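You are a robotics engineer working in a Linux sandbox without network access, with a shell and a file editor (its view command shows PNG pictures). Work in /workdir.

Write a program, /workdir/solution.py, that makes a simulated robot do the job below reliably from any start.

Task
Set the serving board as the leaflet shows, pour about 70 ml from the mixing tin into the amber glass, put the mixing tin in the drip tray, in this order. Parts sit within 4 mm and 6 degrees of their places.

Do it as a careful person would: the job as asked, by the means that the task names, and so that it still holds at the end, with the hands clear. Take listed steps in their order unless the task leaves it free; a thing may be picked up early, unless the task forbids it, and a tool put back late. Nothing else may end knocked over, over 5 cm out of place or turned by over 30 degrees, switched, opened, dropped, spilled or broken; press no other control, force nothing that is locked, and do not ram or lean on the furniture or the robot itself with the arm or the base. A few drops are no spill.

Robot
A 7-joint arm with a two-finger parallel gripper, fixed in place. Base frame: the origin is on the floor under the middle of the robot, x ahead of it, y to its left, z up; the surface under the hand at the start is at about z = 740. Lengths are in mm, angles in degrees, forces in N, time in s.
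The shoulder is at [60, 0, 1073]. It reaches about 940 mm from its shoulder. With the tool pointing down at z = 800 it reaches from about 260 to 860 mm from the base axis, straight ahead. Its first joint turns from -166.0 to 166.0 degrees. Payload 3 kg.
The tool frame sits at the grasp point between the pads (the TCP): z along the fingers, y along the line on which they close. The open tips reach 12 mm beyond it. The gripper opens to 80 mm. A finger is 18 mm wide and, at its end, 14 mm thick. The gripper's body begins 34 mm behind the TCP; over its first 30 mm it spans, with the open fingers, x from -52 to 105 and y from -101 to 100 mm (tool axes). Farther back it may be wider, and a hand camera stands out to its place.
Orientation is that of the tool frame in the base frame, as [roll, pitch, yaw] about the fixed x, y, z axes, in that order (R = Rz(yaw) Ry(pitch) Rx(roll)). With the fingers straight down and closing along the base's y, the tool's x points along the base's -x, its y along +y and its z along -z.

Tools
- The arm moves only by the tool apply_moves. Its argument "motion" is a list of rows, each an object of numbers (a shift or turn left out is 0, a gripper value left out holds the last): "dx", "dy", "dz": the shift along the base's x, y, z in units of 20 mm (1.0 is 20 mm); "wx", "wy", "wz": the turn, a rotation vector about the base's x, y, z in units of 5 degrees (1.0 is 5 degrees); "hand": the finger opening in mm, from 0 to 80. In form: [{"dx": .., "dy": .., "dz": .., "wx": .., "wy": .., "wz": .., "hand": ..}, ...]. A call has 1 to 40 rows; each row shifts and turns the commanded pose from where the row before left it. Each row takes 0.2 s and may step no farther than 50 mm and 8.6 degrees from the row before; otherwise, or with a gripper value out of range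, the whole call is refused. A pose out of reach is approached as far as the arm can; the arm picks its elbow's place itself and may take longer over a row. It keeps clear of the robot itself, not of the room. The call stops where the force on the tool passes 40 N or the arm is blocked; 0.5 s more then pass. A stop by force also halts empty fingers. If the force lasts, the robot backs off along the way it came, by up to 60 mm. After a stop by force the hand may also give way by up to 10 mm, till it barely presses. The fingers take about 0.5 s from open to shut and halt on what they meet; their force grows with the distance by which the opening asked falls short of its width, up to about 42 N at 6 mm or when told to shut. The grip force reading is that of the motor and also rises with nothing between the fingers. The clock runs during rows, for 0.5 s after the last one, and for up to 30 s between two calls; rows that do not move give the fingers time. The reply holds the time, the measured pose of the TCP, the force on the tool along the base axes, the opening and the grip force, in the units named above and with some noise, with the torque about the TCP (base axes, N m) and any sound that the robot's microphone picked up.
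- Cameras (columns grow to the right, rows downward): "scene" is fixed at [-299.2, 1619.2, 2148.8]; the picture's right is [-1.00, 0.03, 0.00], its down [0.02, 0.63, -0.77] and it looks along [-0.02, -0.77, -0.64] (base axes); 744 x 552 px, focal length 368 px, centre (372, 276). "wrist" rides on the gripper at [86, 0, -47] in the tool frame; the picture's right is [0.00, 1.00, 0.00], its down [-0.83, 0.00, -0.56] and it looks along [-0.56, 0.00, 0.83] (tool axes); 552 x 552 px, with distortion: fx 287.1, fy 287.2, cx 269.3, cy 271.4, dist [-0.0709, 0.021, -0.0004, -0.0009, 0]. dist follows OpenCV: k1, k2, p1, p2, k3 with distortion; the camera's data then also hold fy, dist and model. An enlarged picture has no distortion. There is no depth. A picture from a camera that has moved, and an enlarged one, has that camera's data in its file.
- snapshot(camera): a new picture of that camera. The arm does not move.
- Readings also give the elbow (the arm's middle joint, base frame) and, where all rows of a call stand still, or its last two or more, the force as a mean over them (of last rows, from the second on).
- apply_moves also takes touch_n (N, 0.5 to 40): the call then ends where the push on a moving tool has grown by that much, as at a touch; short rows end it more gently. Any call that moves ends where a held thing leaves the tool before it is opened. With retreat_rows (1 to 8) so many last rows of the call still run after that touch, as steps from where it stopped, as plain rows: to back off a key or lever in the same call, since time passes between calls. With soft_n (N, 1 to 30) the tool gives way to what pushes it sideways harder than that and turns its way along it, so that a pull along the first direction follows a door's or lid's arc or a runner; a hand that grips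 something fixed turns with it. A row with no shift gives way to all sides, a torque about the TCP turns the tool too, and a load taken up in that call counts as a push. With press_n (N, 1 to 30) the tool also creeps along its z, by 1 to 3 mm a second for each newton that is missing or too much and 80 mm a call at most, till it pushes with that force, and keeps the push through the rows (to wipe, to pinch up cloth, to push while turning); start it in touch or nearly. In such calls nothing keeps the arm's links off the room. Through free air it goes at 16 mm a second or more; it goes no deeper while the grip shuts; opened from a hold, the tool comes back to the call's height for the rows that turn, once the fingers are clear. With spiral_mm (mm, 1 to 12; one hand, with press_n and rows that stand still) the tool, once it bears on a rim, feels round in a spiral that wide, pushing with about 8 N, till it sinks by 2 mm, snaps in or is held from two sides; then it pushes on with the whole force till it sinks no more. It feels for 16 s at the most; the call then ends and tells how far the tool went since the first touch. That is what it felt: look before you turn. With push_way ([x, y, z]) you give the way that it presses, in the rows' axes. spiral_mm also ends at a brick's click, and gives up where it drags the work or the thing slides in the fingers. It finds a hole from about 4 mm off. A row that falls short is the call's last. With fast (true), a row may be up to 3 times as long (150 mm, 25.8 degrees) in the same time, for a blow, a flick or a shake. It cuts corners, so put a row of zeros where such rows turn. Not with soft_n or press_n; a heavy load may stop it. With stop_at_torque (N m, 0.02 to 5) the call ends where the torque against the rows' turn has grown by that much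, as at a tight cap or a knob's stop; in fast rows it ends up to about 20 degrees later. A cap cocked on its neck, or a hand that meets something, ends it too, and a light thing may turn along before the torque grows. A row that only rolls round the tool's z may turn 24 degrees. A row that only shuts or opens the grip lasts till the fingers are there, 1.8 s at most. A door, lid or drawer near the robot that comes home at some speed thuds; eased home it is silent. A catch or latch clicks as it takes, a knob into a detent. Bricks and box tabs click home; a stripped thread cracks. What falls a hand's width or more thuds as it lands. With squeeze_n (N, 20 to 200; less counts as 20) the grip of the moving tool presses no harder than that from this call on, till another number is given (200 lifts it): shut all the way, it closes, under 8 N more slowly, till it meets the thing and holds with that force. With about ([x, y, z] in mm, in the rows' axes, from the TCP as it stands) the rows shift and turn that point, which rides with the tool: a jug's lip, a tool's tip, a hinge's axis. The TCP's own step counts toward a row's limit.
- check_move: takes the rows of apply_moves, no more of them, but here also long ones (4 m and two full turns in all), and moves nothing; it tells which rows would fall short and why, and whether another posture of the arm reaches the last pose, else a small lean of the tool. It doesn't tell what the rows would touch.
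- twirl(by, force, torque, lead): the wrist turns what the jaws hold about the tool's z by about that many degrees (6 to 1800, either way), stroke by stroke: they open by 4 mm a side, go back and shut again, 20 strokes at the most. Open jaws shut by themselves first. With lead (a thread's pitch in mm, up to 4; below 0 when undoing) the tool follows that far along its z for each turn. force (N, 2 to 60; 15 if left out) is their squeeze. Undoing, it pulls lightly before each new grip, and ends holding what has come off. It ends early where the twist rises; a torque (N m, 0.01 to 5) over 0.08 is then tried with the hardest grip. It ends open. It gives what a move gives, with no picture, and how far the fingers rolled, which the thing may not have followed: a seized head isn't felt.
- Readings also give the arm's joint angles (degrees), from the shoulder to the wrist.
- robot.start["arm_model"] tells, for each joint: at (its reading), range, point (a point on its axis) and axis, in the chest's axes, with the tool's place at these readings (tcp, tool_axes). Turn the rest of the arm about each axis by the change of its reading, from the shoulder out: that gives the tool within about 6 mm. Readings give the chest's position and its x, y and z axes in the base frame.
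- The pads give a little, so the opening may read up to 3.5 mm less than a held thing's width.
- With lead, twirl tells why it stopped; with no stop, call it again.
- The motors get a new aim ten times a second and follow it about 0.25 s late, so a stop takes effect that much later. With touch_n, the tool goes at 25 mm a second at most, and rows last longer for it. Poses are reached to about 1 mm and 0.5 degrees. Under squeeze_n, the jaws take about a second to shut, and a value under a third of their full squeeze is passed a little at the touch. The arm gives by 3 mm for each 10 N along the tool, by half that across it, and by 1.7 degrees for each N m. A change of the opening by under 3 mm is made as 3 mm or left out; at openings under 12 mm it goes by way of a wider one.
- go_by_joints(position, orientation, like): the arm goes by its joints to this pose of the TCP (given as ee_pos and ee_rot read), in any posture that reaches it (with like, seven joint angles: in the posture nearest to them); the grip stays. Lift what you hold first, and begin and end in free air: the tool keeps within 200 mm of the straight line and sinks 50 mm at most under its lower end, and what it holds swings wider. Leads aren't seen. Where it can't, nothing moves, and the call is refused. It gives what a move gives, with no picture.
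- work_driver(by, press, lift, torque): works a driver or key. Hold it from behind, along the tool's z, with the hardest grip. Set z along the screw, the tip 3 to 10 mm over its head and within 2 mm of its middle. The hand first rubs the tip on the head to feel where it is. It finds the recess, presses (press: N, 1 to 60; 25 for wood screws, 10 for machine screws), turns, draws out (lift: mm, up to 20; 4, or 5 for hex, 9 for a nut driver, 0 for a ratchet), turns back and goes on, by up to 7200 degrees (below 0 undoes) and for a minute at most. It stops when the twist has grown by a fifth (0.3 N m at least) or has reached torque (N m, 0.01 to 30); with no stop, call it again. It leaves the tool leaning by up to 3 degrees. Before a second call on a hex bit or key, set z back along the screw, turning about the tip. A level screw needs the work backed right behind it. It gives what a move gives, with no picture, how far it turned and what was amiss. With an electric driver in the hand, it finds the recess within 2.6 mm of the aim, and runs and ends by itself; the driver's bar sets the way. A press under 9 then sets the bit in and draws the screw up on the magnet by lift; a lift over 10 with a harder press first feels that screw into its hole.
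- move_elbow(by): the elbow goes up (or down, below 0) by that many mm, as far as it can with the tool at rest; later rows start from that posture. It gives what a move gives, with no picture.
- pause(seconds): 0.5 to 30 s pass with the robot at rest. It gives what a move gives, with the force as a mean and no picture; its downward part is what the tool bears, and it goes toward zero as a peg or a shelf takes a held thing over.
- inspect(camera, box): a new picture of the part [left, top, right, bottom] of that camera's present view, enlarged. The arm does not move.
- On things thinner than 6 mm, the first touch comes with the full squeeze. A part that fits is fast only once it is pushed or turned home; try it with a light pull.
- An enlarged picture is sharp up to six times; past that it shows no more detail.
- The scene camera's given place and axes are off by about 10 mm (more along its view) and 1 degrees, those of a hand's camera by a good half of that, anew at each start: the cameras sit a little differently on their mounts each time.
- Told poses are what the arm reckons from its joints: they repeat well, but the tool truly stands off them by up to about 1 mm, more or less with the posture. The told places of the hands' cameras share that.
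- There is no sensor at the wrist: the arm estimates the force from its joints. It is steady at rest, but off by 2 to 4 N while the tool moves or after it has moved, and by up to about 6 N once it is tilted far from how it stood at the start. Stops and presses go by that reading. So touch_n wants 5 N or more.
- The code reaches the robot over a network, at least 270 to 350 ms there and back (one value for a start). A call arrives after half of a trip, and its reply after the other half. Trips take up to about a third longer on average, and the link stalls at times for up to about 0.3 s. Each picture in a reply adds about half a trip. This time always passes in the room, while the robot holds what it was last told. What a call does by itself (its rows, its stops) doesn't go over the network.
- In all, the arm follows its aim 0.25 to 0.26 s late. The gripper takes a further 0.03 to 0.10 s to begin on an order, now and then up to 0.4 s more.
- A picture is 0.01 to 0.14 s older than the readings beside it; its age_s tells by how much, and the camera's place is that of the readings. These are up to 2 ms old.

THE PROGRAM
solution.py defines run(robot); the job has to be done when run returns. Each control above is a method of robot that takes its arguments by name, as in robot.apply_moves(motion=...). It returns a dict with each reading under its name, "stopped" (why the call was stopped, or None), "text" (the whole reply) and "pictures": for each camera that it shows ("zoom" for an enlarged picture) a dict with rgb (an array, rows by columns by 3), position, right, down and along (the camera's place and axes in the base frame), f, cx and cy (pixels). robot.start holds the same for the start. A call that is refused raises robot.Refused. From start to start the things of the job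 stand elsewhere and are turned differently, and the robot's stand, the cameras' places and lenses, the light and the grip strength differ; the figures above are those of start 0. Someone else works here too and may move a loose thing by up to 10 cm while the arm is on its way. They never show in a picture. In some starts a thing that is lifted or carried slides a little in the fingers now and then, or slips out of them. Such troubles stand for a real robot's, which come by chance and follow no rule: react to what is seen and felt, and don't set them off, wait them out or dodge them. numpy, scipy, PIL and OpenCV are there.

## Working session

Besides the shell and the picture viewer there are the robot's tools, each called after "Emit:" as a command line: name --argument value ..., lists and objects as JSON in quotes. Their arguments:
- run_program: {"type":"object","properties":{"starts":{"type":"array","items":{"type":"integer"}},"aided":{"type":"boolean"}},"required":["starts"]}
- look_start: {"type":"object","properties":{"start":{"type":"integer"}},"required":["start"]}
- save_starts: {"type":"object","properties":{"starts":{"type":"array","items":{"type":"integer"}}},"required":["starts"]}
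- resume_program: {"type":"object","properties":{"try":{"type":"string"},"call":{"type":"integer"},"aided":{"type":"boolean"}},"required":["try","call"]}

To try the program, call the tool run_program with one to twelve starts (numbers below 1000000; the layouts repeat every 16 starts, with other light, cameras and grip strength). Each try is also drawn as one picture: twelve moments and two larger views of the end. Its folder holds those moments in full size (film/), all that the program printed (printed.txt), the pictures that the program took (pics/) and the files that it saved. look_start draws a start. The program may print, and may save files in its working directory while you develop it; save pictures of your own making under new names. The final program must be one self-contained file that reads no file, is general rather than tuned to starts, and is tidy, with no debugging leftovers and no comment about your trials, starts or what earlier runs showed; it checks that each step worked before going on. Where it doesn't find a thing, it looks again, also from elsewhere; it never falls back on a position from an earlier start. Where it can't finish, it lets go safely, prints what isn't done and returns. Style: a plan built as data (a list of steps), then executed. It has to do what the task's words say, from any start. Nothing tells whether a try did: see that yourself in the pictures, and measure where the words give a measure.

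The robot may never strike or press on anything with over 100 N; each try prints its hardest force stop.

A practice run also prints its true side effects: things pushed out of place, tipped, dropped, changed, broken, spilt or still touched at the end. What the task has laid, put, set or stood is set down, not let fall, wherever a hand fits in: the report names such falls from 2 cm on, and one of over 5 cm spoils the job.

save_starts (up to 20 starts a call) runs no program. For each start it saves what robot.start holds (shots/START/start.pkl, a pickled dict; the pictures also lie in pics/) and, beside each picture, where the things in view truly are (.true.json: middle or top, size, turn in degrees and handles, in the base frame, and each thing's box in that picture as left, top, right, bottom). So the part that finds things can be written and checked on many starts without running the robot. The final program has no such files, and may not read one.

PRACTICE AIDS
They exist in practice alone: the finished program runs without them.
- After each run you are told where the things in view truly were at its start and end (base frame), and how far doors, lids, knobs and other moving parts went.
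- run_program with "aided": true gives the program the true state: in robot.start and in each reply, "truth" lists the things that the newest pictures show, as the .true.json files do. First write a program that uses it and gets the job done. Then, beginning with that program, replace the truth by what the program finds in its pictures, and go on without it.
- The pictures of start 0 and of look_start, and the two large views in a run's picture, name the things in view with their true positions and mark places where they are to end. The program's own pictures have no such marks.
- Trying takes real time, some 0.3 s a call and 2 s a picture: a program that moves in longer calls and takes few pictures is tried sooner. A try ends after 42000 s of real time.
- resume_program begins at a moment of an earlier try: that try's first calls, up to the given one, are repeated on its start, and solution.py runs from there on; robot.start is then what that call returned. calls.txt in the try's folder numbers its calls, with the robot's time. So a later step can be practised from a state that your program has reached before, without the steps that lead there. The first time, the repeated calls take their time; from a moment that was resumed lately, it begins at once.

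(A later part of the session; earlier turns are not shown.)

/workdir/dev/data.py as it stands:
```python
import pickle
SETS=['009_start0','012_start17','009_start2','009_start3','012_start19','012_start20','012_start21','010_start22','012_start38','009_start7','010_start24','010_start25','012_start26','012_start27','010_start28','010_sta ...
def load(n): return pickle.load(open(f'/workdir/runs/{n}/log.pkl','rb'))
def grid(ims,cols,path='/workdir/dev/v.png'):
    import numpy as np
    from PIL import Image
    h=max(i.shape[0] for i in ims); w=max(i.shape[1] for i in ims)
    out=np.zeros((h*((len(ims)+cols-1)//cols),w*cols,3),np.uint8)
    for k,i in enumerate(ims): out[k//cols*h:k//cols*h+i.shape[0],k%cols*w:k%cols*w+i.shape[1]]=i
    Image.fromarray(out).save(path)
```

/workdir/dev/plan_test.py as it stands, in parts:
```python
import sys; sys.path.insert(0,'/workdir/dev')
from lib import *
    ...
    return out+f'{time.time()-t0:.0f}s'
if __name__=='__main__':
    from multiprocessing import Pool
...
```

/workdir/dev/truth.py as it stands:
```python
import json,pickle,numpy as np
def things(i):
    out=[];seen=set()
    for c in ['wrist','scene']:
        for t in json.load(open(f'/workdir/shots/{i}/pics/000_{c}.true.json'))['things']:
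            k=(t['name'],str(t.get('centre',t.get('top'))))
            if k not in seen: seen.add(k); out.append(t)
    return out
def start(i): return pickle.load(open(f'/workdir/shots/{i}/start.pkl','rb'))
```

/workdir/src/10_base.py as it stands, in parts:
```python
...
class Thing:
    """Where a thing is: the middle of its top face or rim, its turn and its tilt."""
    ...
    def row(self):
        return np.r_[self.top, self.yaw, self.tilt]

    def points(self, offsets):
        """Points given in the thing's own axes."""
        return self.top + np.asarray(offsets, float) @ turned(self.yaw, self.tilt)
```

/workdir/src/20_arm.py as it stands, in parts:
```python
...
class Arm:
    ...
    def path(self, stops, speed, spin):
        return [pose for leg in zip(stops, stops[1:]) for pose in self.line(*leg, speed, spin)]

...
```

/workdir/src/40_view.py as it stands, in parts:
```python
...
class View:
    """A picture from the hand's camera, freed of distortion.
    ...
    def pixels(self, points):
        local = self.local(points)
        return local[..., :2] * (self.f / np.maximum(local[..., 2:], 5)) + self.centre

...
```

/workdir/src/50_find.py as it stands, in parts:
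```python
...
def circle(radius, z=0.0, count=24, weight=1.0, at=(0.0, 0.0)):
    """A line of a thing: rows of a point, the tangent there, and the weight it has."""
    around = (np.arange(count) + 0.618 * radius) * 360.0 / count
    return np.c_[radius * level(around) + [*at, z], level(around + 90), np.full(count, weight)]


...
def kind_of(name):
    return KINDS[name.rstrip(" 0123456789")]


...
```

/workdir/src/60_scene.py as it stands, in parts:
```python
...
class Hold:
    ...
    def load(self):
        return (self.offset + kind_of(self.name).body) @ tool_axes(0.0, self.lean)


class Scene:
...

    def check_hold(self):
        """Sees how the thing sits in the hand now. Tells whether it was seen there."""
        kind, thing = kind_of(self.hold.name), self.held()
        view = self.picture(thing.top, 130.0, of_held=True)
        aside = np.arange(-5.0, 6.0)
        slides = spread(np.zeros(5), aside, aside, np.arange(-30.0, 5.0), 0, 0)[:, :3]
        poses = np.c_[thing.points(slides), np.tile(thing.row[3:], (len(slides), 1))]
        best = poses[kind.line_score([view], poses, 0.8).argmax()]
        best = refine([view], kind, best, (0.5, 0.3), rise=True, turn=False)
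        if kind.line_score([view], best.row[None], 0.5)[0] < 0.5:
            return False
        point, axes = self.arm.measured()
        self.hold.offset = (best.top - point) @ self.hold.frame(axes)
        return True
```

Emit:
run_program --starts '[0,1,3,7]' --aided true

```text
start 0: the program ran to its end; ended at 765 s after 345 calls; force stops 0; side effects: none; picture: runs/013_start0/film.png
truly, at the start (base frame, mm): serving board middle [634.0, 179.0, 752.0], turned -86.0 degrees; amber glass middle [755.0, 392.0, 810.0], turned -177.0 degrees; soda glass middle [752.0, 201.0, 810.0], turned -73.0 degrees; ice block middle [478.0, 461.0, 758.0], turned -104.0 degrees; ice block middle [463.0, 403.0, 758.0], turned -104.0 degrees; ice block middle [536.0, 447.0, 758.0], turned -104.0 degrees; ice block middle [522.0, 389.0, 758.0], turned -104.0 degrees; ice block middle [594.0, 433.0, 758.0], turned -104.0 degrees; ice block middle [580.0, 374.0, 758.0], turned -104.0 degrees; cone strainer middle [482.0, -71.0, 758.0], turned 7.0 degrees; garnish lime middle [449.0, 139.0, 752.0], turned 168.0 degrees; mixing tin middle [564.0, -85.0, 803.0], turned 4.0 degrees; serve drips top [797.0, 37.0, 744.0], turned 173.0 degrees
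truly, at the end (base frame, mm): serving board middle [634.0, 179.0, 752.0], turned -86.0 degrees; amber glass middle [643.0, 160.0, 822.0], turned -69.0 degrees; soda glass middle [638.0, 259.0, 822.0], turned -174.0 degrees; ice block middle [478.0, 461.0, 758.0], turned -104.0 degrees; ice block middle [466.0, 304.0, 754.0], turned -90.0 degrees; ice block middle [536.0, 447.0, 758.0], turned -104.0 degrees; ice block middle [518.0, 279.0, 754.0], turned -180.0 degrees; ice block middle [644.0, 153.0, 807.0], turned -176.0 degrees; cone strainer middle [482.0, -71.0, 758.0], turned 7.0 degrees; garnish lime middle [449.0, 139.0, 752.0], turned 168.0 degrees; mixing tin middle [564.0, -85.0, 803.0], turned 4.0 degrees; serve drips top [797.0, 37.0, 744.0], turned 173.0 degrees; ice tray middle [529.0, 418.0, 744.0], turned -104.0 degrees
lock 3 in the amber glass: the ice block 3 is not seen in the hand.
   [575|263] stopped: stopped in row 20: the force on the tool changed by as much as was ask [-1.8, -1.8, -1.1] [465.6, 304.0, 762.2]
   [607|279] survey mount [ 5.8 -4.8  6.   0.3  0.  -0.5] {'board': 0.94, 'driay': 1.23, 'iceay': 1.19, 'sodss': 0.0, 'ambss': 0.0, 'limme': 1.32, 'strst': 1.24, 'mixin': 1.1, 'strer': 0.88, 'ice 0': 0.67, 'ice 1': 0.66, 'ice 2': 0.54}
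   [607|279] take ice block 0 [0.  0.  4.6] lean 10 turn -64
Trouble with ice block 3 in the amber glass: a move ended early (the arm fell short).
   [633|283] take ice block 0 [0. 0. 6.] lean 0 turn 116
Trouble with ice block 3 in the amber glass: a move ended early (the arm fell short).
   [641|288] take ice block 1 [0. 0. 6.] lean 0 turn -147
   [650|293] examine ice block 1 1.00 [521.6 386.9 773.   74.9   0. ]  err [-0.4 -2.1  0.5] yaw -1 tilt 0
   [659|299] hold True [-3.7  0.5  3.8] op 28.1 42.5 top [522.8 390.4 815.3]  err [ 0.8  1.4 -2.2] yaw 0 tilt 0
   [667|303] hold True [ -1.9  -0.5 -11.9] op 28.1 42.3 top [644.3 156.6 965. ]  err [ -0.7  -0.4 -17.5] yaw -0 tilt 0
   [667|304] confirm amber glass 1.00 [644.3 159.1 892.  -86.1   0. ]  err [ 1.3 -0.9  0. ] yaw -17 tilt 0
   [678|312] confirm amber glass 0.83 [642.2 163.2 892.  -86.1   0. ]  err [-0.8  3.2  0. ] yaw -17 tilt 0
Trouble with ice block 3 in the amber glass: the ice block is not over the middle of the amber glass.
   [690|318] hold False [ -1.9  -0.5 -11.9] op 28.1 42.1 top [641.7 163.3 980. ]  err [ -1.3   0.3 -18.5] yaw 0 tilt 0
Trouble with ice block 3 in the amber glass: the ice block 1 is not seen in the hand.
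   [732|336] survey mount [ 5.8 -4.8  6.   0.3  0.  -0.5] {'board': 0.87, 'driay': 1.25, 'iceay': 1.16, 'sodss': 0.0, 'ambss': 0.0, 'limme': 1.29, 'mixin': 1.17, 'strst': 1.2, 'strer': 0.85, 'ice 0': 0.64, 'ice 1': 0.56}
   [732|336] take ice block 1 [0.  0.  4.6] lean 10 turn 120
Trouble with ice block 3 in the amber glass: a move ended early (the arm fell short).
   [754|339] take ice block 1 [0. 0. 6.] lean 0 turn -60
Trouble with ice block 3 in the amber glass: a move ended early (the arm fell short).
   [760|342] take ice block 1 [0.  0.  4.6] lean 10 turn 120
Trouble with ice block 3 in the amber glass: a move ended early (the arm fell short).
Not done: ice block 3 in the amber glass; ice block 1 in the soda glass; ice block 2 in the soda glass; ice block 3 in the soda glass; the lime in the small recess; the strainer on the amber glass.

start 1: the program ran to its end; ended at 632 s after 222 calls; force stops 0; side effects: none; picture: runs/013_start1/film.png
truly, at the start (base frame, mm): serving board middle [294.0, 494.0, 752.0], turned -44.0 degrees; amber glass middle [437.0, 513.0, 810.0], turned 166.0 degrees; soda glass middle [277.0, 720.0, 810.0], turned -124.0 degrees; ice block middle [21.0, 585.0, 758.0], turned -47.0 degrees; ice block middle [62.0, 541.0, 758.0], turned -47.0 degrees; ice block middle [65.0, 626.0, 758.0], turned -47.0 degrees; ice block middle [106.0, 582.0, 758.0], turned -47.0 degrees; ice block middle [109.0, 667.0, 758.0], turned -47.0 degrees; ice block middle [150.0, 623.0, 758.0], turned -47.0 degrees; cone strainer middle [409.0, 332.0, 762.0], turned 112.0 degrees; garnish lime middle [239.0, 346.0, 752.0], turned -57.0 degrees; mixing tin middle [161.0, 459.0, 803.0], turned -100.0 degrees; serve drips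 top [538.0, 378.0, 744.0], turned -46.0 degrees
truly, at the end (base frame, mm): serving board middle [294.0, 494.0, 752.0], turned -44.0 degrees; amber glass middle [437.0, 513.0, 810.0], turned 166.0 degrees; soda glass middle [227.0, 691.0, 810.0], turned -128.0 degrees; ice block middle [21.0, 585.0, 758.0], turned -47.0 degrees; ice block middle [62.0, 541.0, 758.0], turned -47.0 degrees; ice block middle [65.0, 626.0, 758.0], turned -47.0 degrees; ice block middle [106.0, 582.0, 758.0], turned -47.0 degrees; ice block middle [109.0, 667.0, 758.0], turned -47.0 degrees; ice block middle [150.0, 623.0, 758.0], turned -47.0 degrees; cone strainer middle [409.0, 332.0, 762.0], turned 112.0 degrees; garnish lime middle [239.0, 346.0, 752.0], turned -57.0 degrees; mixing tin middle [161.0, 459.0, 803.0], turned -100.0 degrees; serve drips top [538.0, 378.0, 744.0], turned -46.0 degrees; ice tray middle [86.0, 604.0, 744.0], turned -47.0 degrees; leaflet middle [501.0, 728.0, 873.0], turned -42.0 degrees
e 0': 0.64, 'ice 1': 0.64, 'ice 2': 0.63, 'ice 3': 0.61, 'ice 4': 0.56, 'ice 5': 0.54, 'sodss': 0.93}
   [355|132] take soda glass [ 0.   0.  18.6] lean 10 turn 105
   [391|137] examine soda glass 0.80 [249.  713.7 880.    0.    0. ]  err [-0.  -1.3  0. ] yaw 37 tilt 0
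   [404|147] hold False [ 0.   0.  18.6] op 56.6 40.0 top [249.5 713.3 925.9]  err [-0.5 -0.7 -0.1] yaw 37 tilt 0
Trouble with the soda glass in the end recess: the soda glass is not seen in the hand.
   [427|152] stopped: stopped in row 19: the force on the tool changed by as much as was ask [-1.0, -1.1, -2.2] [226.0, 713.2, 861.8]
   [466|169] survey mount [ 5.5 -2.1  7.7  0.2 -0.1  0. ] {'board': 1.2, 'driay': 1.19, 'iceay': 1.11, 'limme': 1.31, 'strer': 1.2, 'strst': 1.25, 'ambss': 1.07, 'mixin': 1.06, 'sodss': 0.99, 'ice 0': 0.7, 'ice 1': 0.68, 'ice 2': 0.63, 'ice 3': 0.62, 'ice 4': 0.6, 'ice 5': 0.6}
   [466|169] take soda glass [ 0.   0.  18.6] lean 10 turn -62
   [495|173] examine soda glass 0.84 [225.9 715.  880.    0.    0. ]  err [-0.1  1.   0. ] yaw 22 tilt 0
   [509|183] hold False [ 0.   0.  18.6] op 56.6 40.3 top [225.3 715.2 925.2]  err [1.3 0.2 0.2] yaw 38 tilt 0
Trouble with the soda glass in the end recess: the soda glass is not seen in the hand.
   [523|187] stopped: stopped in row 20: the force on the tool changed by as much as was ask [-0.6, -0.5, 0.5] [225.7, 713.3, 860.9]
   [564|204] survey mount [ 5.5 -2.1  7.7  0.2 -0.1  0. ] {'board': 1.2, 'driay': 1.21, 'iceay': 1.15, 'limme': 1.35, 'strer': 1.25, 'strst': 1.23, 'mixin': 1.11, 'ambss': 1.07, 'sodss': 0.99, 'ice 0': 0.66, 'ice 1': 0.64, 'ice 2': 0.61, 'ice 3': 0.61, 'ice 4': 0.6, 'ice 5': 0.57}
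   [564|204] take soda glass [ 0.   0.  18.6] lean 10 turn -17
   [595|208] examine soda glass 0.83 [226.1 712.1 880.    0.    0. ]  err [1.1 0.1 0. ] yaw -22 tilt 0
   [605|215] hold False [ 0.   0.  18.6] op 56.6 40.3 top [226.3 711.6 925.2]  err [ 1.3  0.6 -0.8] yaw 38 tilt 0
Trouble with the soda glass in the end recess: the soda glass is not seen in the hand.
   [628|220] stopped: stopped in row 20: the force on the tool changed by as much as was ask [-0.4, -1.5, -1.2] [226.3, 690.2, 860.9]
Not done: the soda glass in the end recess; the amber glass in the middle recess; ice block 1 in the amber glass; ice block 2 in the amber glass; ice block 3 in the amber glass; ice block 1 in the soda glass; ice block 2 in the soda glass; ice block 3 in the soda glass; the lime in the small recess; the strainer on the amber glass.

start 3: the program ran to its end; ended at 460 s after 239 calls; force stops 2, the hardest at 71 N; side effects: serve ice is still touched; picture: runs/013_start3/film.png
truly, at the start (base frame, mm): serving board middle [349.0, 604.0, 752.0], turned -44.0 degrees; amber glass middle [336.0, 462.0, 810.0], turned -72.0 degrees; soda glass middle [301.0, 833.0, 810.0], turned -91.0 degrees; ice block middle [93.0, 694.0, 758.0], turned -39.0 degrees; ice block middle [140.0, 656.0, 758.0], turned -39.0 degrees; ice block middle [131.0, 741.0, 758.0], turned -39.0 degrees; ice block middle [178.0, 703.0, 758.0], turned -39.0 degrees; ice block middle [168.0, 787.0, 758.0], turned -39.0 degrees; ice block middle [215.0, 750.0, 758.0], turned -39.0 degrees; cone strainer middle [211.0, 588.0, 762.0], turned 72.0 degrees; garnish lime middle [542.0, 471.0, 752.0], turned -154.0 degrees; mixing tin middle [461.0, 785.0, 803.0], turned -14.0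 degrees; serve drips top [565.0, 628.0, 744.0], turned -66.0 degrees
truly, at the end (base frame, mm): serving board middle [350.0, 605.0, 752.0], turned -44.0 degrees; amber glass middle [371.0, 597.0, 822.0], turned -161.0 degrees; soda glass middle [300.0, 667.0, 822.0], turned -149.0 degrees; ice block middle [178.0, 703.0, 758.0], turned -39.0 degrees; ice block middle [357.0, 750.0, 1018.0], turned -179.0 degrees; ice block middle [215.0, 750.0, 758.0], turned -39.0 degrees; cone strainer middle [211.0, 588.0, 762.0], turned 72.0 degrees; garnish lime middle [542.0, 471.0, 752.0], turned -154.0 degrees; mixing tin middle [461.0, 785.0, 803.0], turned -14.0 degrees; serve drips top [565.0, 628.0, 744.0], turned -66.0 degrees; leaflet middle [546.0, 947.0, 873.0], turned -42.0 degrees; ice tray middle [154.0, 722.0, 744.0], turned -39.0 degrees; drip tray middle [565.0, 628.0, 746.0], turned -66.0 degrees; strainer rest middle [417.0, 417.0, 760.0], turned -45.0 degrees
dle of the amber glass.
   [324|180] hold True [-1.5 -1.3  1.6] op 28.3 37.2 top [370.5 598.  979.9]  err [-1.5  2.  -1.6] yaw 1 tilt 1
   [324|181] confirm amber glass 1.06 [368.9 597.2 892.1 150.9   0. ]  err [-2.1  0.2  0.1] yaw 42 tilt 0
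   [331|186] confirm amber glass 0.91 [368.4 598.2 892.1 150.9   0. ]  err [-2.6  1.2  0.1] yaw 42 tilt 0
   [335|189] ice [([0.7, 2.1, -15.0], 0, 0), ([2.1, 0.7, -44.0], -1, 0), ([3.5, -3.6, 14.0], 2, 0)]
Done: ice block 3 in the amber glass.
   [335|189] take ice block 5 [0.  0.  3.6] lean -20 turn -123
Trouble with ice block 1 in the soda glass: the ice block 5 is not where it was.
   [381|209] survey mount [ -0.7  -0.5 -10.9  -0.2   0.3   0.7] {'board': 0.95, 'driay': 1.2, 'iceay': 1.18, 'sodss': 0.0, 'ambss': 0.0, 'limme': 1.38, 'strer': 1.28, 'strst': 1.23, 'mixin': 1.0, 'ice 0': 0.64, 'ice 1': 0.61, 'ice 2': 0.64}
   [381|209] take ice block 2 [0.  0.  3.6] lean -20 turn -121
   [410|213] examine ice block 2 0.83 [168.4 784.6 773.   51.    0. ]  err [ 0.4 -2.4  0.5] yaw -0 tilt 0
   [423|223] hold False [0.  0.  3.6] op 28.3 36.9 top [168.9 784.  817.8]  err [ 0.9 -2.   0.3] yaw 0 tilt 0
Trouble with ice block 1 in the soda glass: the ice block 2 is not seen in the hand.
   [437|226] stopped: stopped in row 39: the force on the tool passed its limit at 71 N (the [0.4, 2.8, 1.7] [355.3, 752.9, 859.6]
Trouble with ice block 1 in the soda glass: a move ended early (stopped in row 39: the force on the tool passed its limit at 71 N (the readings are from after the stop); the commanded pose is now the measured one).
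Trouble with ice block 1 in the soda glass: a move ended early (the arm fell short).
Trouble with ice block 1 in the soda glass: a move ended early (the arm fell short).
Trouble with ice block 1 in the soda glass: a move ended early (the arm fell short).
   [453|235] stopped: stopped in row 11: the force on the tool passed its limit at 58 N (the [-0.2, 1.7, 4.3] [354.1, 751.6, 859.9]
Trouble with ice block 1 in the soda glass: a move ended early (stopped in row 11: the force on the tool passed its limit at 58 N (the readings are from after the stop); the commanded pose is now the measured one).
Trouble with ice block 1 in the soda glass: a move ended early (the arm fell short).
Trouble with letting go: a move ended early (the arm fell short).
Not done: ice block 1 in the soda glass; ice block 2 in the soda glass; ice block 3 in the soda glass; the lime in the small recess; the strainer on the amber glass.

start 7: the program ran to its end; ended at 902 s after 412 calls; force stops 0; side effects: none; picture: runs/013_start7/film.png
truly, at the start (base frame, mm): serving board middle [307.0, 477.0, 752.0], turned -45.0 degrees; amber glass middle [358.0, 640.0, 810.0], turned 65.0 degrees; soda glass middle [209.0, 409.0, 810.0], turned -72.0 degrees; ice block middle [71.0, 580.0, 758.0], turned -45.0 degrees; ice block middle [113.0, 537.0, 758.0], turned -45.0 degrees; ice block middle [113.0, 622.0, 758.0], turned -45.0 degrees; ice block middle [156.0, 580.0, 758.0], turned -45.0 degrees; ice block middle [156.0, 665.0, 758.0], turned -45.0 degrees; ice block middle [198.0, 622.0, 758.0], turned -45.0 degrees; cone strainer middle [604.0, 387.0, 762.0], turned -120.0 degrees; garnish lime middle [402.0, 527.0, 752.0], turned -49.0 degrees; mixing tin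 middle [495.0, 304.0, 803.0], turned -42.0 degrees; serve drips top [595.0, 419.0, 744.0], turned 140.0 degrees
truly, at the end (base frame, mm): serving board middle [307.0, 477.0, 752.0], turned -45.0 degrees; amber glass middle [328.0, 469.0, 822.0], turned 50.0 degrees; soda glass middle [258.0, 540.0, 822.0], turned -132.0 degrees; ice block middle [259.0, 541.0, 778.0], turned 40.0 degrees; ice block middle [333.0, 464.0, 836.0], turned -44.0 degrees; ice block middle [168.0, 458.0, 754.0], turned -90.0 degrees; ice block middle [244.0, 696.0, 754.0], turned 1.0 degrees; cone strainer middle [604.0, 387.0, 762.0], turned -120.0 degrees; garnish lime middle [402.0, 527.0, 752.0], turned -49.0 degrees; mixing tin middle [495.0, 304.0, 803.0], turned -42.0 degrees; serve drips top [595.0, 419.0, 744.0], turned 140.0 degrees; leaflet middle [550.0, 739.0, 873.0], turned -48.0 degrees; ice tray middle [134.0, 601.0, 744.0], turned -45.0 degrees
 -9.7  0.1 -0.3  0.4] {'board': 0.88, 'driay': 1.03, 'iceay': 1.08, 'sodss': 0.0, 'ambss': 0.0, 'limme': 1.31, 'strst': 1.26, 'mixin': 1.13, 'strer': 1.03, 'ice 0': 0.6}
   [527|289] take ice block 0 [0. 0. 3.] lean 40 turn -123
   [552|293] examine ice block 0 1.38 [198.2 622.1 773.   45.    0. ]  err [0.2 0.1 0.5] yaw 0 tilt 0
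   [562|301] hold True [-0.9 -1.1 -0.5] op 28.5 21.7 top [196.8 621.9 815.5]  err [-0.2 -0.1 -3. ] yaw -0 tilt 0
   [568|305] hold True [-4.9 -0.4 -9.6] op 28.5 22.3 top [256.6 544.6 973.3]  err [ -2.4   3.6 -11.2] yaw -0 tilt 0
   [568|306] confirm soda glass 0.81 [258.1 540.9 892.  -45.5   0. ]  err [0.1 0.9 0. ] yaw -4 tilt 0
Trouble with ice block 2 in the soda glass: the soda glass is not where it should be.
   [626|331] survey mount [-1.2  2.8 -9.7  0.1 -0.3  0.4] {'board': 0.88, 'driay': 1.02, 'iceay': 1.08, 'sodss': 0.0, 'ambss': 0.0, 'limme': 1.31, 'strst': 1.25, 'mixin': 1.17, 'strer': 1.06}
Trouble with ice block 2 in the soda glass: the ice block has not been found.
   [678|347] survey mount [-1.2  2.8 -9.7  0.1 -0.3  0.4] {'board': 0.87, 'driay': 1.03, 'iceay': 1.14, 'sodss': 0.0, 'ambss': 0.0, 'limme': 1.21, 'mixin': 1.2, 'strst': 1.2, 'strer': 0.98}
Trouble with ice block 2 in the soda glass: the ice block has not been found.
   [728|363] survey mount [-1.2  2.8 -9.7  0.1 -0.3  0.4] {'board': 0.85, 'driay': 1.03, 'iceay': 1.07, 'sodss': 0.0, 'ambss': 0.0, 'limme': 1.35, 'strst': 1.27, 'mixin': 1.15, 'strer': 1.1}
Trouble with ice block 2 in the soda glass: the ice block has not been found.
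   [780|379] survey mount [-1.2  2.8 -9.7  0.1 -0.3  0.4] {'board': 0.86, 'driay': 1.01, 'iceay': 1.17, 'sodss': 0.0, 'ambss': 0.0, 'limme': 1.28, 'mixin': 1.22, 'strst': 1.24, 'strer': 1.02}
Trouble with ice block 2 in the soda glass: the ice block has not been found.
   [833|395] survey mount [-1.2  2.8 -9.7  0.1 -0.3  0.4] {'board': 0.85, 'driay': 1.04, 'iceay': 1.12, 'sodss': 0.0, 'ambss': 0.0, 'limme': 1.29, 'strst': 1.24, 'mixin': 1.15, 'strer': 1.03}
Trouble with ice block 2 in the soda glass: the ice block has not been found.
   [885|411] survey mount [-1.2  2.8 -9.7  0.1 -0.3  0.4] {'board': 0.89, 'driay': 1.03, 'iceay': 1.08, 'sodss': 0.0, 'ambss': 0.0, 'limme': 1.32, 'strst': 1.25, 'mixin': 1.15, 'strer': 1.09}
Trouble with ice block 2 in the soda glass: the ice block has not been found.
Not done: ice block 2 in the soda glass; ice block 3 in the soda glass; the lime in the small recess; the strainer on the amber glass.
```

```bash
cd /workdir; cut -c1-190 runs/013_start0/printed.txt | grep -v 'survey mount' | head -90
```

```text
   [43|21] take soda glass [ 0.   0.  18.6] lean 10 turn -76
   [72|25] examine soda glass 1.14 [753.1 200.8 880.    0.    0. ]  err [ 1.1 -0.2  0. ] yaw -17 tilt 0
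   [83|33] hold True [-1.6  0.2 16.2] op 58.0 42.2 top [753.1 202.4 922.8]  err [ 0.1  0.4 -2.2] yaw 13 tilt 0
   [92|37] hold False [-1.6  0.2 16.2] op 58.0 42.4 top [ 639.1  259.2 1072.7]  err [ 1.1  0.2 -2.3] yaw 13 tilt 0
Trouble with the soda glass in the end recess: the soda glass is not seen in the hand.
   [107|41] stopped: stopped in row 20: the force on the tool changed by as much as was ask [1.4, -0.3, 2.3] [759.1, 181.7, 861.4]
   [143|57] take soda glass [ 0.   0.  18.6] lean 10 turn -30
   [166|61] examine soda glass 1.01 [759.8 182.3 880.    0.    0. ]  err [0.8 0.3 0. ] yaw -17 tilt 0
   [179|71] hold False [ 0.   0.  18.6] op 57.7 41.6 top [759.2 182.2 925.5]  err [0.2 0.2 0.5] yaw -32 tilt 0
Trouble with the soda glass in the end recess: the soda glass is not seen in the hand.
   [192|75] stopped: stopped in row 20: the force on the tool changed by as much as was ask [-0.5, -2.9, 1.7] [781.1, 181.7, 861.4]
   [230|92] take soda glass [ 0.   0.  18.6] lean 10 turn -29
   [253|96] examine soda glass 0.95 [781.3 180.  880.    0.    0. ]  err [ 0.3 -1.   0. ] yaw -17 tilt 0
   [264|104] hold False [ 0.   0.  18.6] op 57.5 41.8 top [781.  180.3 925.5]  err [ 1.  -0.7  0.5] yaw -32 tilt 0
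Trouble with the soda glass in the end recess: the soda glass is not seen in the hand.
   [277|108] stopped: stopped in row 20: the force on the tool changed by as much as was ask [0.3, 0.6, 1.1] [781.3, 158.8, 862.6]
   [315|125] take soda glass [ 0.   0.  18.6] lean 10 turn -27
   [338|129] examine soda glass 0.96 [780.5 157.4 880.    0.    0. ]  err [ 0.5 -1.6  0. ] yaw -17 tilt 0
   [352|139] hold True [-2.  -0.1 16.4] op 57.5 41.9 top [778.7 157.3 923.1]  err [-2.3 -0.7 -1.9] yaw -32 tilt 0
   [360|143] hold True [-1.5  0.4 15.7] op 57.5 41.8 top [ 638.3  258.3 1072. ]  err [ 0.3  1.3 -2. ] yaw -32 tilt 0
   [360|144] confirm board 1.07 [633.8 178.2 764.  -86.1   0. ]  err [-0.2 -0.8  0. ] yaw -0 tilt 0
   [370|149] hold True [ 1.5 -1.6 18. ] op 57.5 42.2 top [635.5 256.6 892. ]  err [-2.5 -1.4 -0. ] yaw -32 tilt 1
   [375|152] confirm soda glass 0.89 [ 638.5  257.7  892.  -116.1    0. ]  err [ 0.5 -1.3 -0. ] yaw -32 tilt 0
   [375|152] confirm board 1.24 [634.1 178.2 764.  -86.4   0. ]  err [ 0.1 -0.8  0. ] yaw -0 tilt 0
Done: the soda glass in the end recess.
   [375|152] take amber glass [ 0.   0.  17.6] lean 20 turn -29
   [386|157] examine amber glass 0.94 [756. 391. 880.   0.   0.]  err [ 1. -1.  0.] yaw -3 tilt 0
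   [400|167] hold True [-2.4 -0.5 15.8] op 57.0 42.2 top [754.2 391.  923.5]  err [-0.8 -1.  -2.5] yaw -3 tilt 1
   [416|172] hold True [-3.4 -0.6 14.9] op 57.0 41.7 top [ 646.2  159.  1071.2]  err [ 1.2 -2.  -3.8] yaw -3 tilt 1
   [416|173] confirm board 1.06 [633.9 178.1 764.  -86.4   0. ]  err [-0.1 -0.9  0. ] yaw -0 tilt 0
   [425|178] hold True [-2.7  0.3 16.3] op 57.0 41.9 top [644.3 159.3 890.4]  err [ 0.3 -1.7 -1.6] yaw -2 tilt 0
   [430|181] confirm amber glass 1.14 [643.8 159.4 890.4 108.9   0. ]  err [ 0.8 -0.6 -1.6] yaw -2 tilt 0
   [430|181] confirm board 0.98 [634.1 178.2 764.  -86.4   0. ]  err [ 0.1 -0.8  0. ] yaw -0 tilt 0
Done: the amber glass in the middle recess.
   [430|181] take ice block 4 [0.  0.  4.6] lean 10 turn -144
   [444|186] examine ice block 4 1.01 [594.1 430.9 773.   75.4   0. ]  err [ 0.1 -2.1  0.5] yaw -1 tilt 0
   [455|195] hold True [-3.3  0.5  1.5] op 28.1 42.2 top [595.3 434.6 815.9]  err [ 1.3  1.6 -2.6] yaw -1 tilt 0
   [464|199] hold True [-4.1  0.6  1.8] op 28.1 42.0 top [643.8 160.6 981.2]  err [ 0.8  2.6 -3.3] yaw -0 tilt 0
   [464|200] confirm amber glass 1.23 [643.6 159.8 890.4 108.9   0. ]  err [ 0.6 -0.2 -1.6] yaw -2 tilt 0
   [474|208] confirm amber glass 1.00 [643.4 159.7 890.4 108.9   0. ]  err [ 0.4 -0.3 -1.6] yaw -2 tilt 0
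   [479|211] ice [([-2.7, 5.2, -44.0], -2, 0)]
Done: ice block 1 in the amber glass.
   [479|211] take ice block 0 [0.  0.  4.6] lean 10 turn -52
   [489|216] examine ice block 0 1.06 [580.6 373.1 773.   78.8   0. ]  err [ 0.6 -0.9  0.5] yaw 3 tilt 0
   [500|225] hold True [1.5 0.  6.6] op 28.1 42.2 top [581.6 373.3 820.4]  err [ 2.6 -0.7  1.9] yaw -0 tilt 0
   [510|229] hold True [-2.9  0.4  1.4] op 28.1 41.7 top [643.6 164.5 975.1]  err [ 0.6  1.5 -3.4] yaw -0 tilt 0
   [510|230] confirm amber glass 1.18 [643.6 159.8 890.4 108.9   0. ]  err [ 0.6 -0.2 -1.6] yaw -2 tilt 0
   [520|238] confirm amber glass 0.98 [643.5 159.9 890.4 108.9   0. ]  err [ 0.5 -0.1 -1.6] yaw -2 tilt 0
   [526|241] ice [([-2.6, 6.2, -44.0], -2, 0), ([7.0, 0.6, -15.0], 0, 0)]
Done: ice block 2 in the amber glass.
   [526|241] take ice block 3 [0. 0. 6.] lean 0 turn 122
   [537|246] examine ice block 3 1.17 [462.1 402.2 773.   74.6   0. ]  err [-0.9 -0.8  0.5] yaw -1 tilt 0
   [549|255] hold True [-3.4  0.4  4.5] op 28.1 42.8 top [464.6 402.  816.4]  err [ 1.6 -1.  -2.1] yaw 0 tilt 0
   [559|259] hold False [-3.4  0.4  4.5] op 28.1 41.8 top [643.  161.2 980.8]  err [ 1.   3.2 -1.7] yaw -0 tilt 0
Trouble with ice block 3 in the amber glass: the ice block 3 is not seen in the hand.
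   [575|263] stopped: stopped in row 20: the force on the tool changed by as much as was ask [-1.8, -1.8, -1.1] [465.6, 304.0, 762.2]
   [607|279] take ice block 0 [0.  0.  4.6] lean 10 turn -64
Trouble with ice block 3 in the amber glass: a move ended early (the arm fell short).
   [633|283] take ice block 0 [0. 0. 6.] lean 0 turn 116
Trouble with ice block 3 in the amber glass: a move ended early (the arm fell short).
   [641|288] take ice block 1 [0. 0. 6.] lean 0 turn -147
   [650|293] examine ice block 1 1.00 [521.6 386.9 773.   74.9   0. ]  err [-0.4 -2.1  0.5] yaw -1 tilt 0
   [659|299] hold True [-3.7  0.5  3.8] op 28.1 42.5 top [522.8 390.4 815.3]  err [ 0.8  1.4 -2.2] yaw 0 tilt 0
   [667|303] hold True [ -1.9  -0.5 -11.9] op 28.1 42.3 top [644.3 156.6 965. ]  err [ -0.7  -0.4 -17.5] yaw -0 tilt 0
   [667|304] confirm amber glass 1.00 [644.3 159.1 892.  -86.1   0. ]  err [ 1.3 -0.9  0. ] yaw -17 tilt 0
   [678|312] confirm amber glass 0.83 [642.2 163.2 892.  -86.1   0. ]  err [-0.8  3.2  0. ] yaw -17 tilt 0
Trouble with ice block 3 in the amber glass: the ice block is not over the middle of the amber glass.
   [690|318] hold False [ -1.9  -0.5 -11.9] op 28.1 42.1 top [641.7 163.3 980. ]  err [ -1.3   0.3 -18.5] yaw 0 tilt 0
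Trouble with ice block 3 in the amber glass: the ice block 1 is not seen in the hand.
   [732|336] take ice block 1 [0.  0.  4.6] lean 10 turn 120
Trouble with ice block 3 in the amber glass: a move ended early (the arm fell short).
   [754|339] take ice block 1 [0. 0. 6.] lean 0 turn -60
Trouble with ice block 3 in the amber glass: a move ended early (the arm fell short).
   [760|342] take ice block 1 [0.  0.  4.6] lean 10 turn 120
Trouble with ice block 3 in the amber glass: a move ended early (the arm fell short).
Not done: ice block 3 in the amber glass; ice block 1 in the soda glass; ice block 2 in the soda glass; ice block 3 in the soda glass; the lime in the small recess; the strainer on the amber
```

```bash
cd /workdir && cat > dev/pics.py <<'E'
import sys; sys.path.insert(0,'/workdir/dev')
from lib import *
def rec_view(r):
    p=dict(r['pic']); p['rgb']=cv2.imdecode(p['rgb'],1); return View(p,r['hiding'],r['mount'])
def draw(v,thing,kind,col):
    im=v.rgb
    for u in v.pixels(thing.points(np.vstack(kind.lines)[:,:3])): cv2.circle(im,(int(round(u[0]*4)),int(round(u[1]*4))),6,col,-1,cv2.LINE_AA,2)
def thing_of(row): return Thing(np.array(row[:3]),row[3],row[4])
if __name__=='__main__':
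    ims=[]
    for a in sys.argv[1:]:
        n,ns=a.split(':'); log=load(n)
        for r in log:
            if str(r['n']) in ns.split(',') or r['tag'] in ns.split(','):
                v=rec_view(r); v.rgb=v.rgb.copy(); v.rgb[v.clear==0]//=2
                if r['hold'] and r['tag']=='check_hold': draw(v,thing_of(r['hold'][3]),kind_of(r['hold'][0]),(255,0,255))
                im=cv2.resize(v.rgb,(400,400),interpolation=cv2.INTER_AREA); cv2.putText(im,f"{n[4:]} {r['n']} {r['tag']}",(4,14),0,.5,(0,255,255)); ims.append(im)
    grid(ims[:16],4); print(len(ims))
E
python - <<'E'
import pickle
for n in ('0','1','3','7'):
    l=pickle.load(open(f'/workdir/runs/013_start{n}/log.pkl','rb')); print(n,[(r['n'],r['tag'][:7]) for r in l if r['tag'] not in('survey','check_neighbours')][:45])
E
```

```text
0 [(25, 'examine'), (33, 'check_h'), (37, 'check_h'), (61, 'examine'), (71, 'check_h'), (96, 'examine'), (104, 'check_h'), (129, 'examine'), (139, 'check_h'), (143, 'check_h'), (144, ''), (149, 'check_h'), (152, 'look_do'), (157, 'examine'), (167, 'check_h'), (172, 'check_h'), (173, ''), (178, 'check_h'), (181, 'look_do'), (186, 'examine'), (195, 'check_h'), (199, 'check_h'), (200, 'drop'), (208, 'drop'), (211, 'look_do'), (216, 'examine'), (225, 'check_h'), (229, 'check_h'), (230, 'drop'), (238, 'drop'), (241, 'look_do'), (246, 'examine'), (255, 'check_h'), (259, 'check_h'), (293, 'examine'), (299, 'check_h'), (303, 'check_h'), (304, 'drop'), (312, 'drop'), (318, 'check_h')]
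1 [(25, 'examine'), (42, 'examine'), (52, 'check_h'), (77, 'examine'), (96, 'examine'), (116, 'examine'), (137, 'examine'), (147, 'check_h'), (173, 'examine'), (183, 'check_h'), (208, 'examine'), (215, 'check_h')]
3 [(25, 'examine'), (33, 'check_h'), (37, 'check_h'), (38, ''), (43, 'check_h'), (46, 'look_do'), (51, 'examine'), (59, 'check_h'), (63, 'check_h'), (64, ''), (69, 'check_h'), (72, 'look_do'), (77, 'examine'), (87, 'check_h'), (92, 'check_h'), (93, 'drop'), (101, 'drop'), (104, 'look_do'), (109, 'examine'), (117, 'check_h'), (121, 'check_h'), (122, 'drop'), (129, 'drop'), (135, 'check_h'), (136, 'drop'), (144, 'drop'), (147, 'look_do'), (152, 'examine'), (162, 'check_h'), (166, 'check_h'), (167, 'drop'), (174, 'drop'), (180, 'check_h'), (181, 'drop'), (186, 'drop'), (189, 'look_do'), (194, 'examine'), (213, 'examine'), (223, 'check_h')]
7 [(25, 'examine'), (35, 'check_h'), (39, 'check_h'), (64, 'examine'), (70, 'check_h'), (74, 'check_h'), (75, ''), (80, 'check_h'), (83, 'look_do'), (88, 'examine'), (94, 'check_h'), (98, 'check_h'), (99, ''), (104, 'check_h'), (107, 'look_do'), (112, 'examine'), (122, 'check_h'), (126, 'check_h'), (127, 'drop'), (133, 'drop'), (136, 'look_do'), (141, 'examine'), (149, 'check_h'), (153, 'check_h'), (154, 'drop'), (160, 'drop'), (166, 'check_h'), (167, 'drop'), (175, 'drop'), (181, 'check_h'), (182, 'drop'), (189, 'drop'), (192, 'look_do'), (197, 'examine'), (207, 'check_h'), (211, 'check_h'), (212, 'drop'), (218, 'drop'), (221, 'look_do'), (226, 'examine'), (236, 'check_h'), (240, 'check_h'), (241, 'drop'), (247, 'drop'), (250, 'look_do')]
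```

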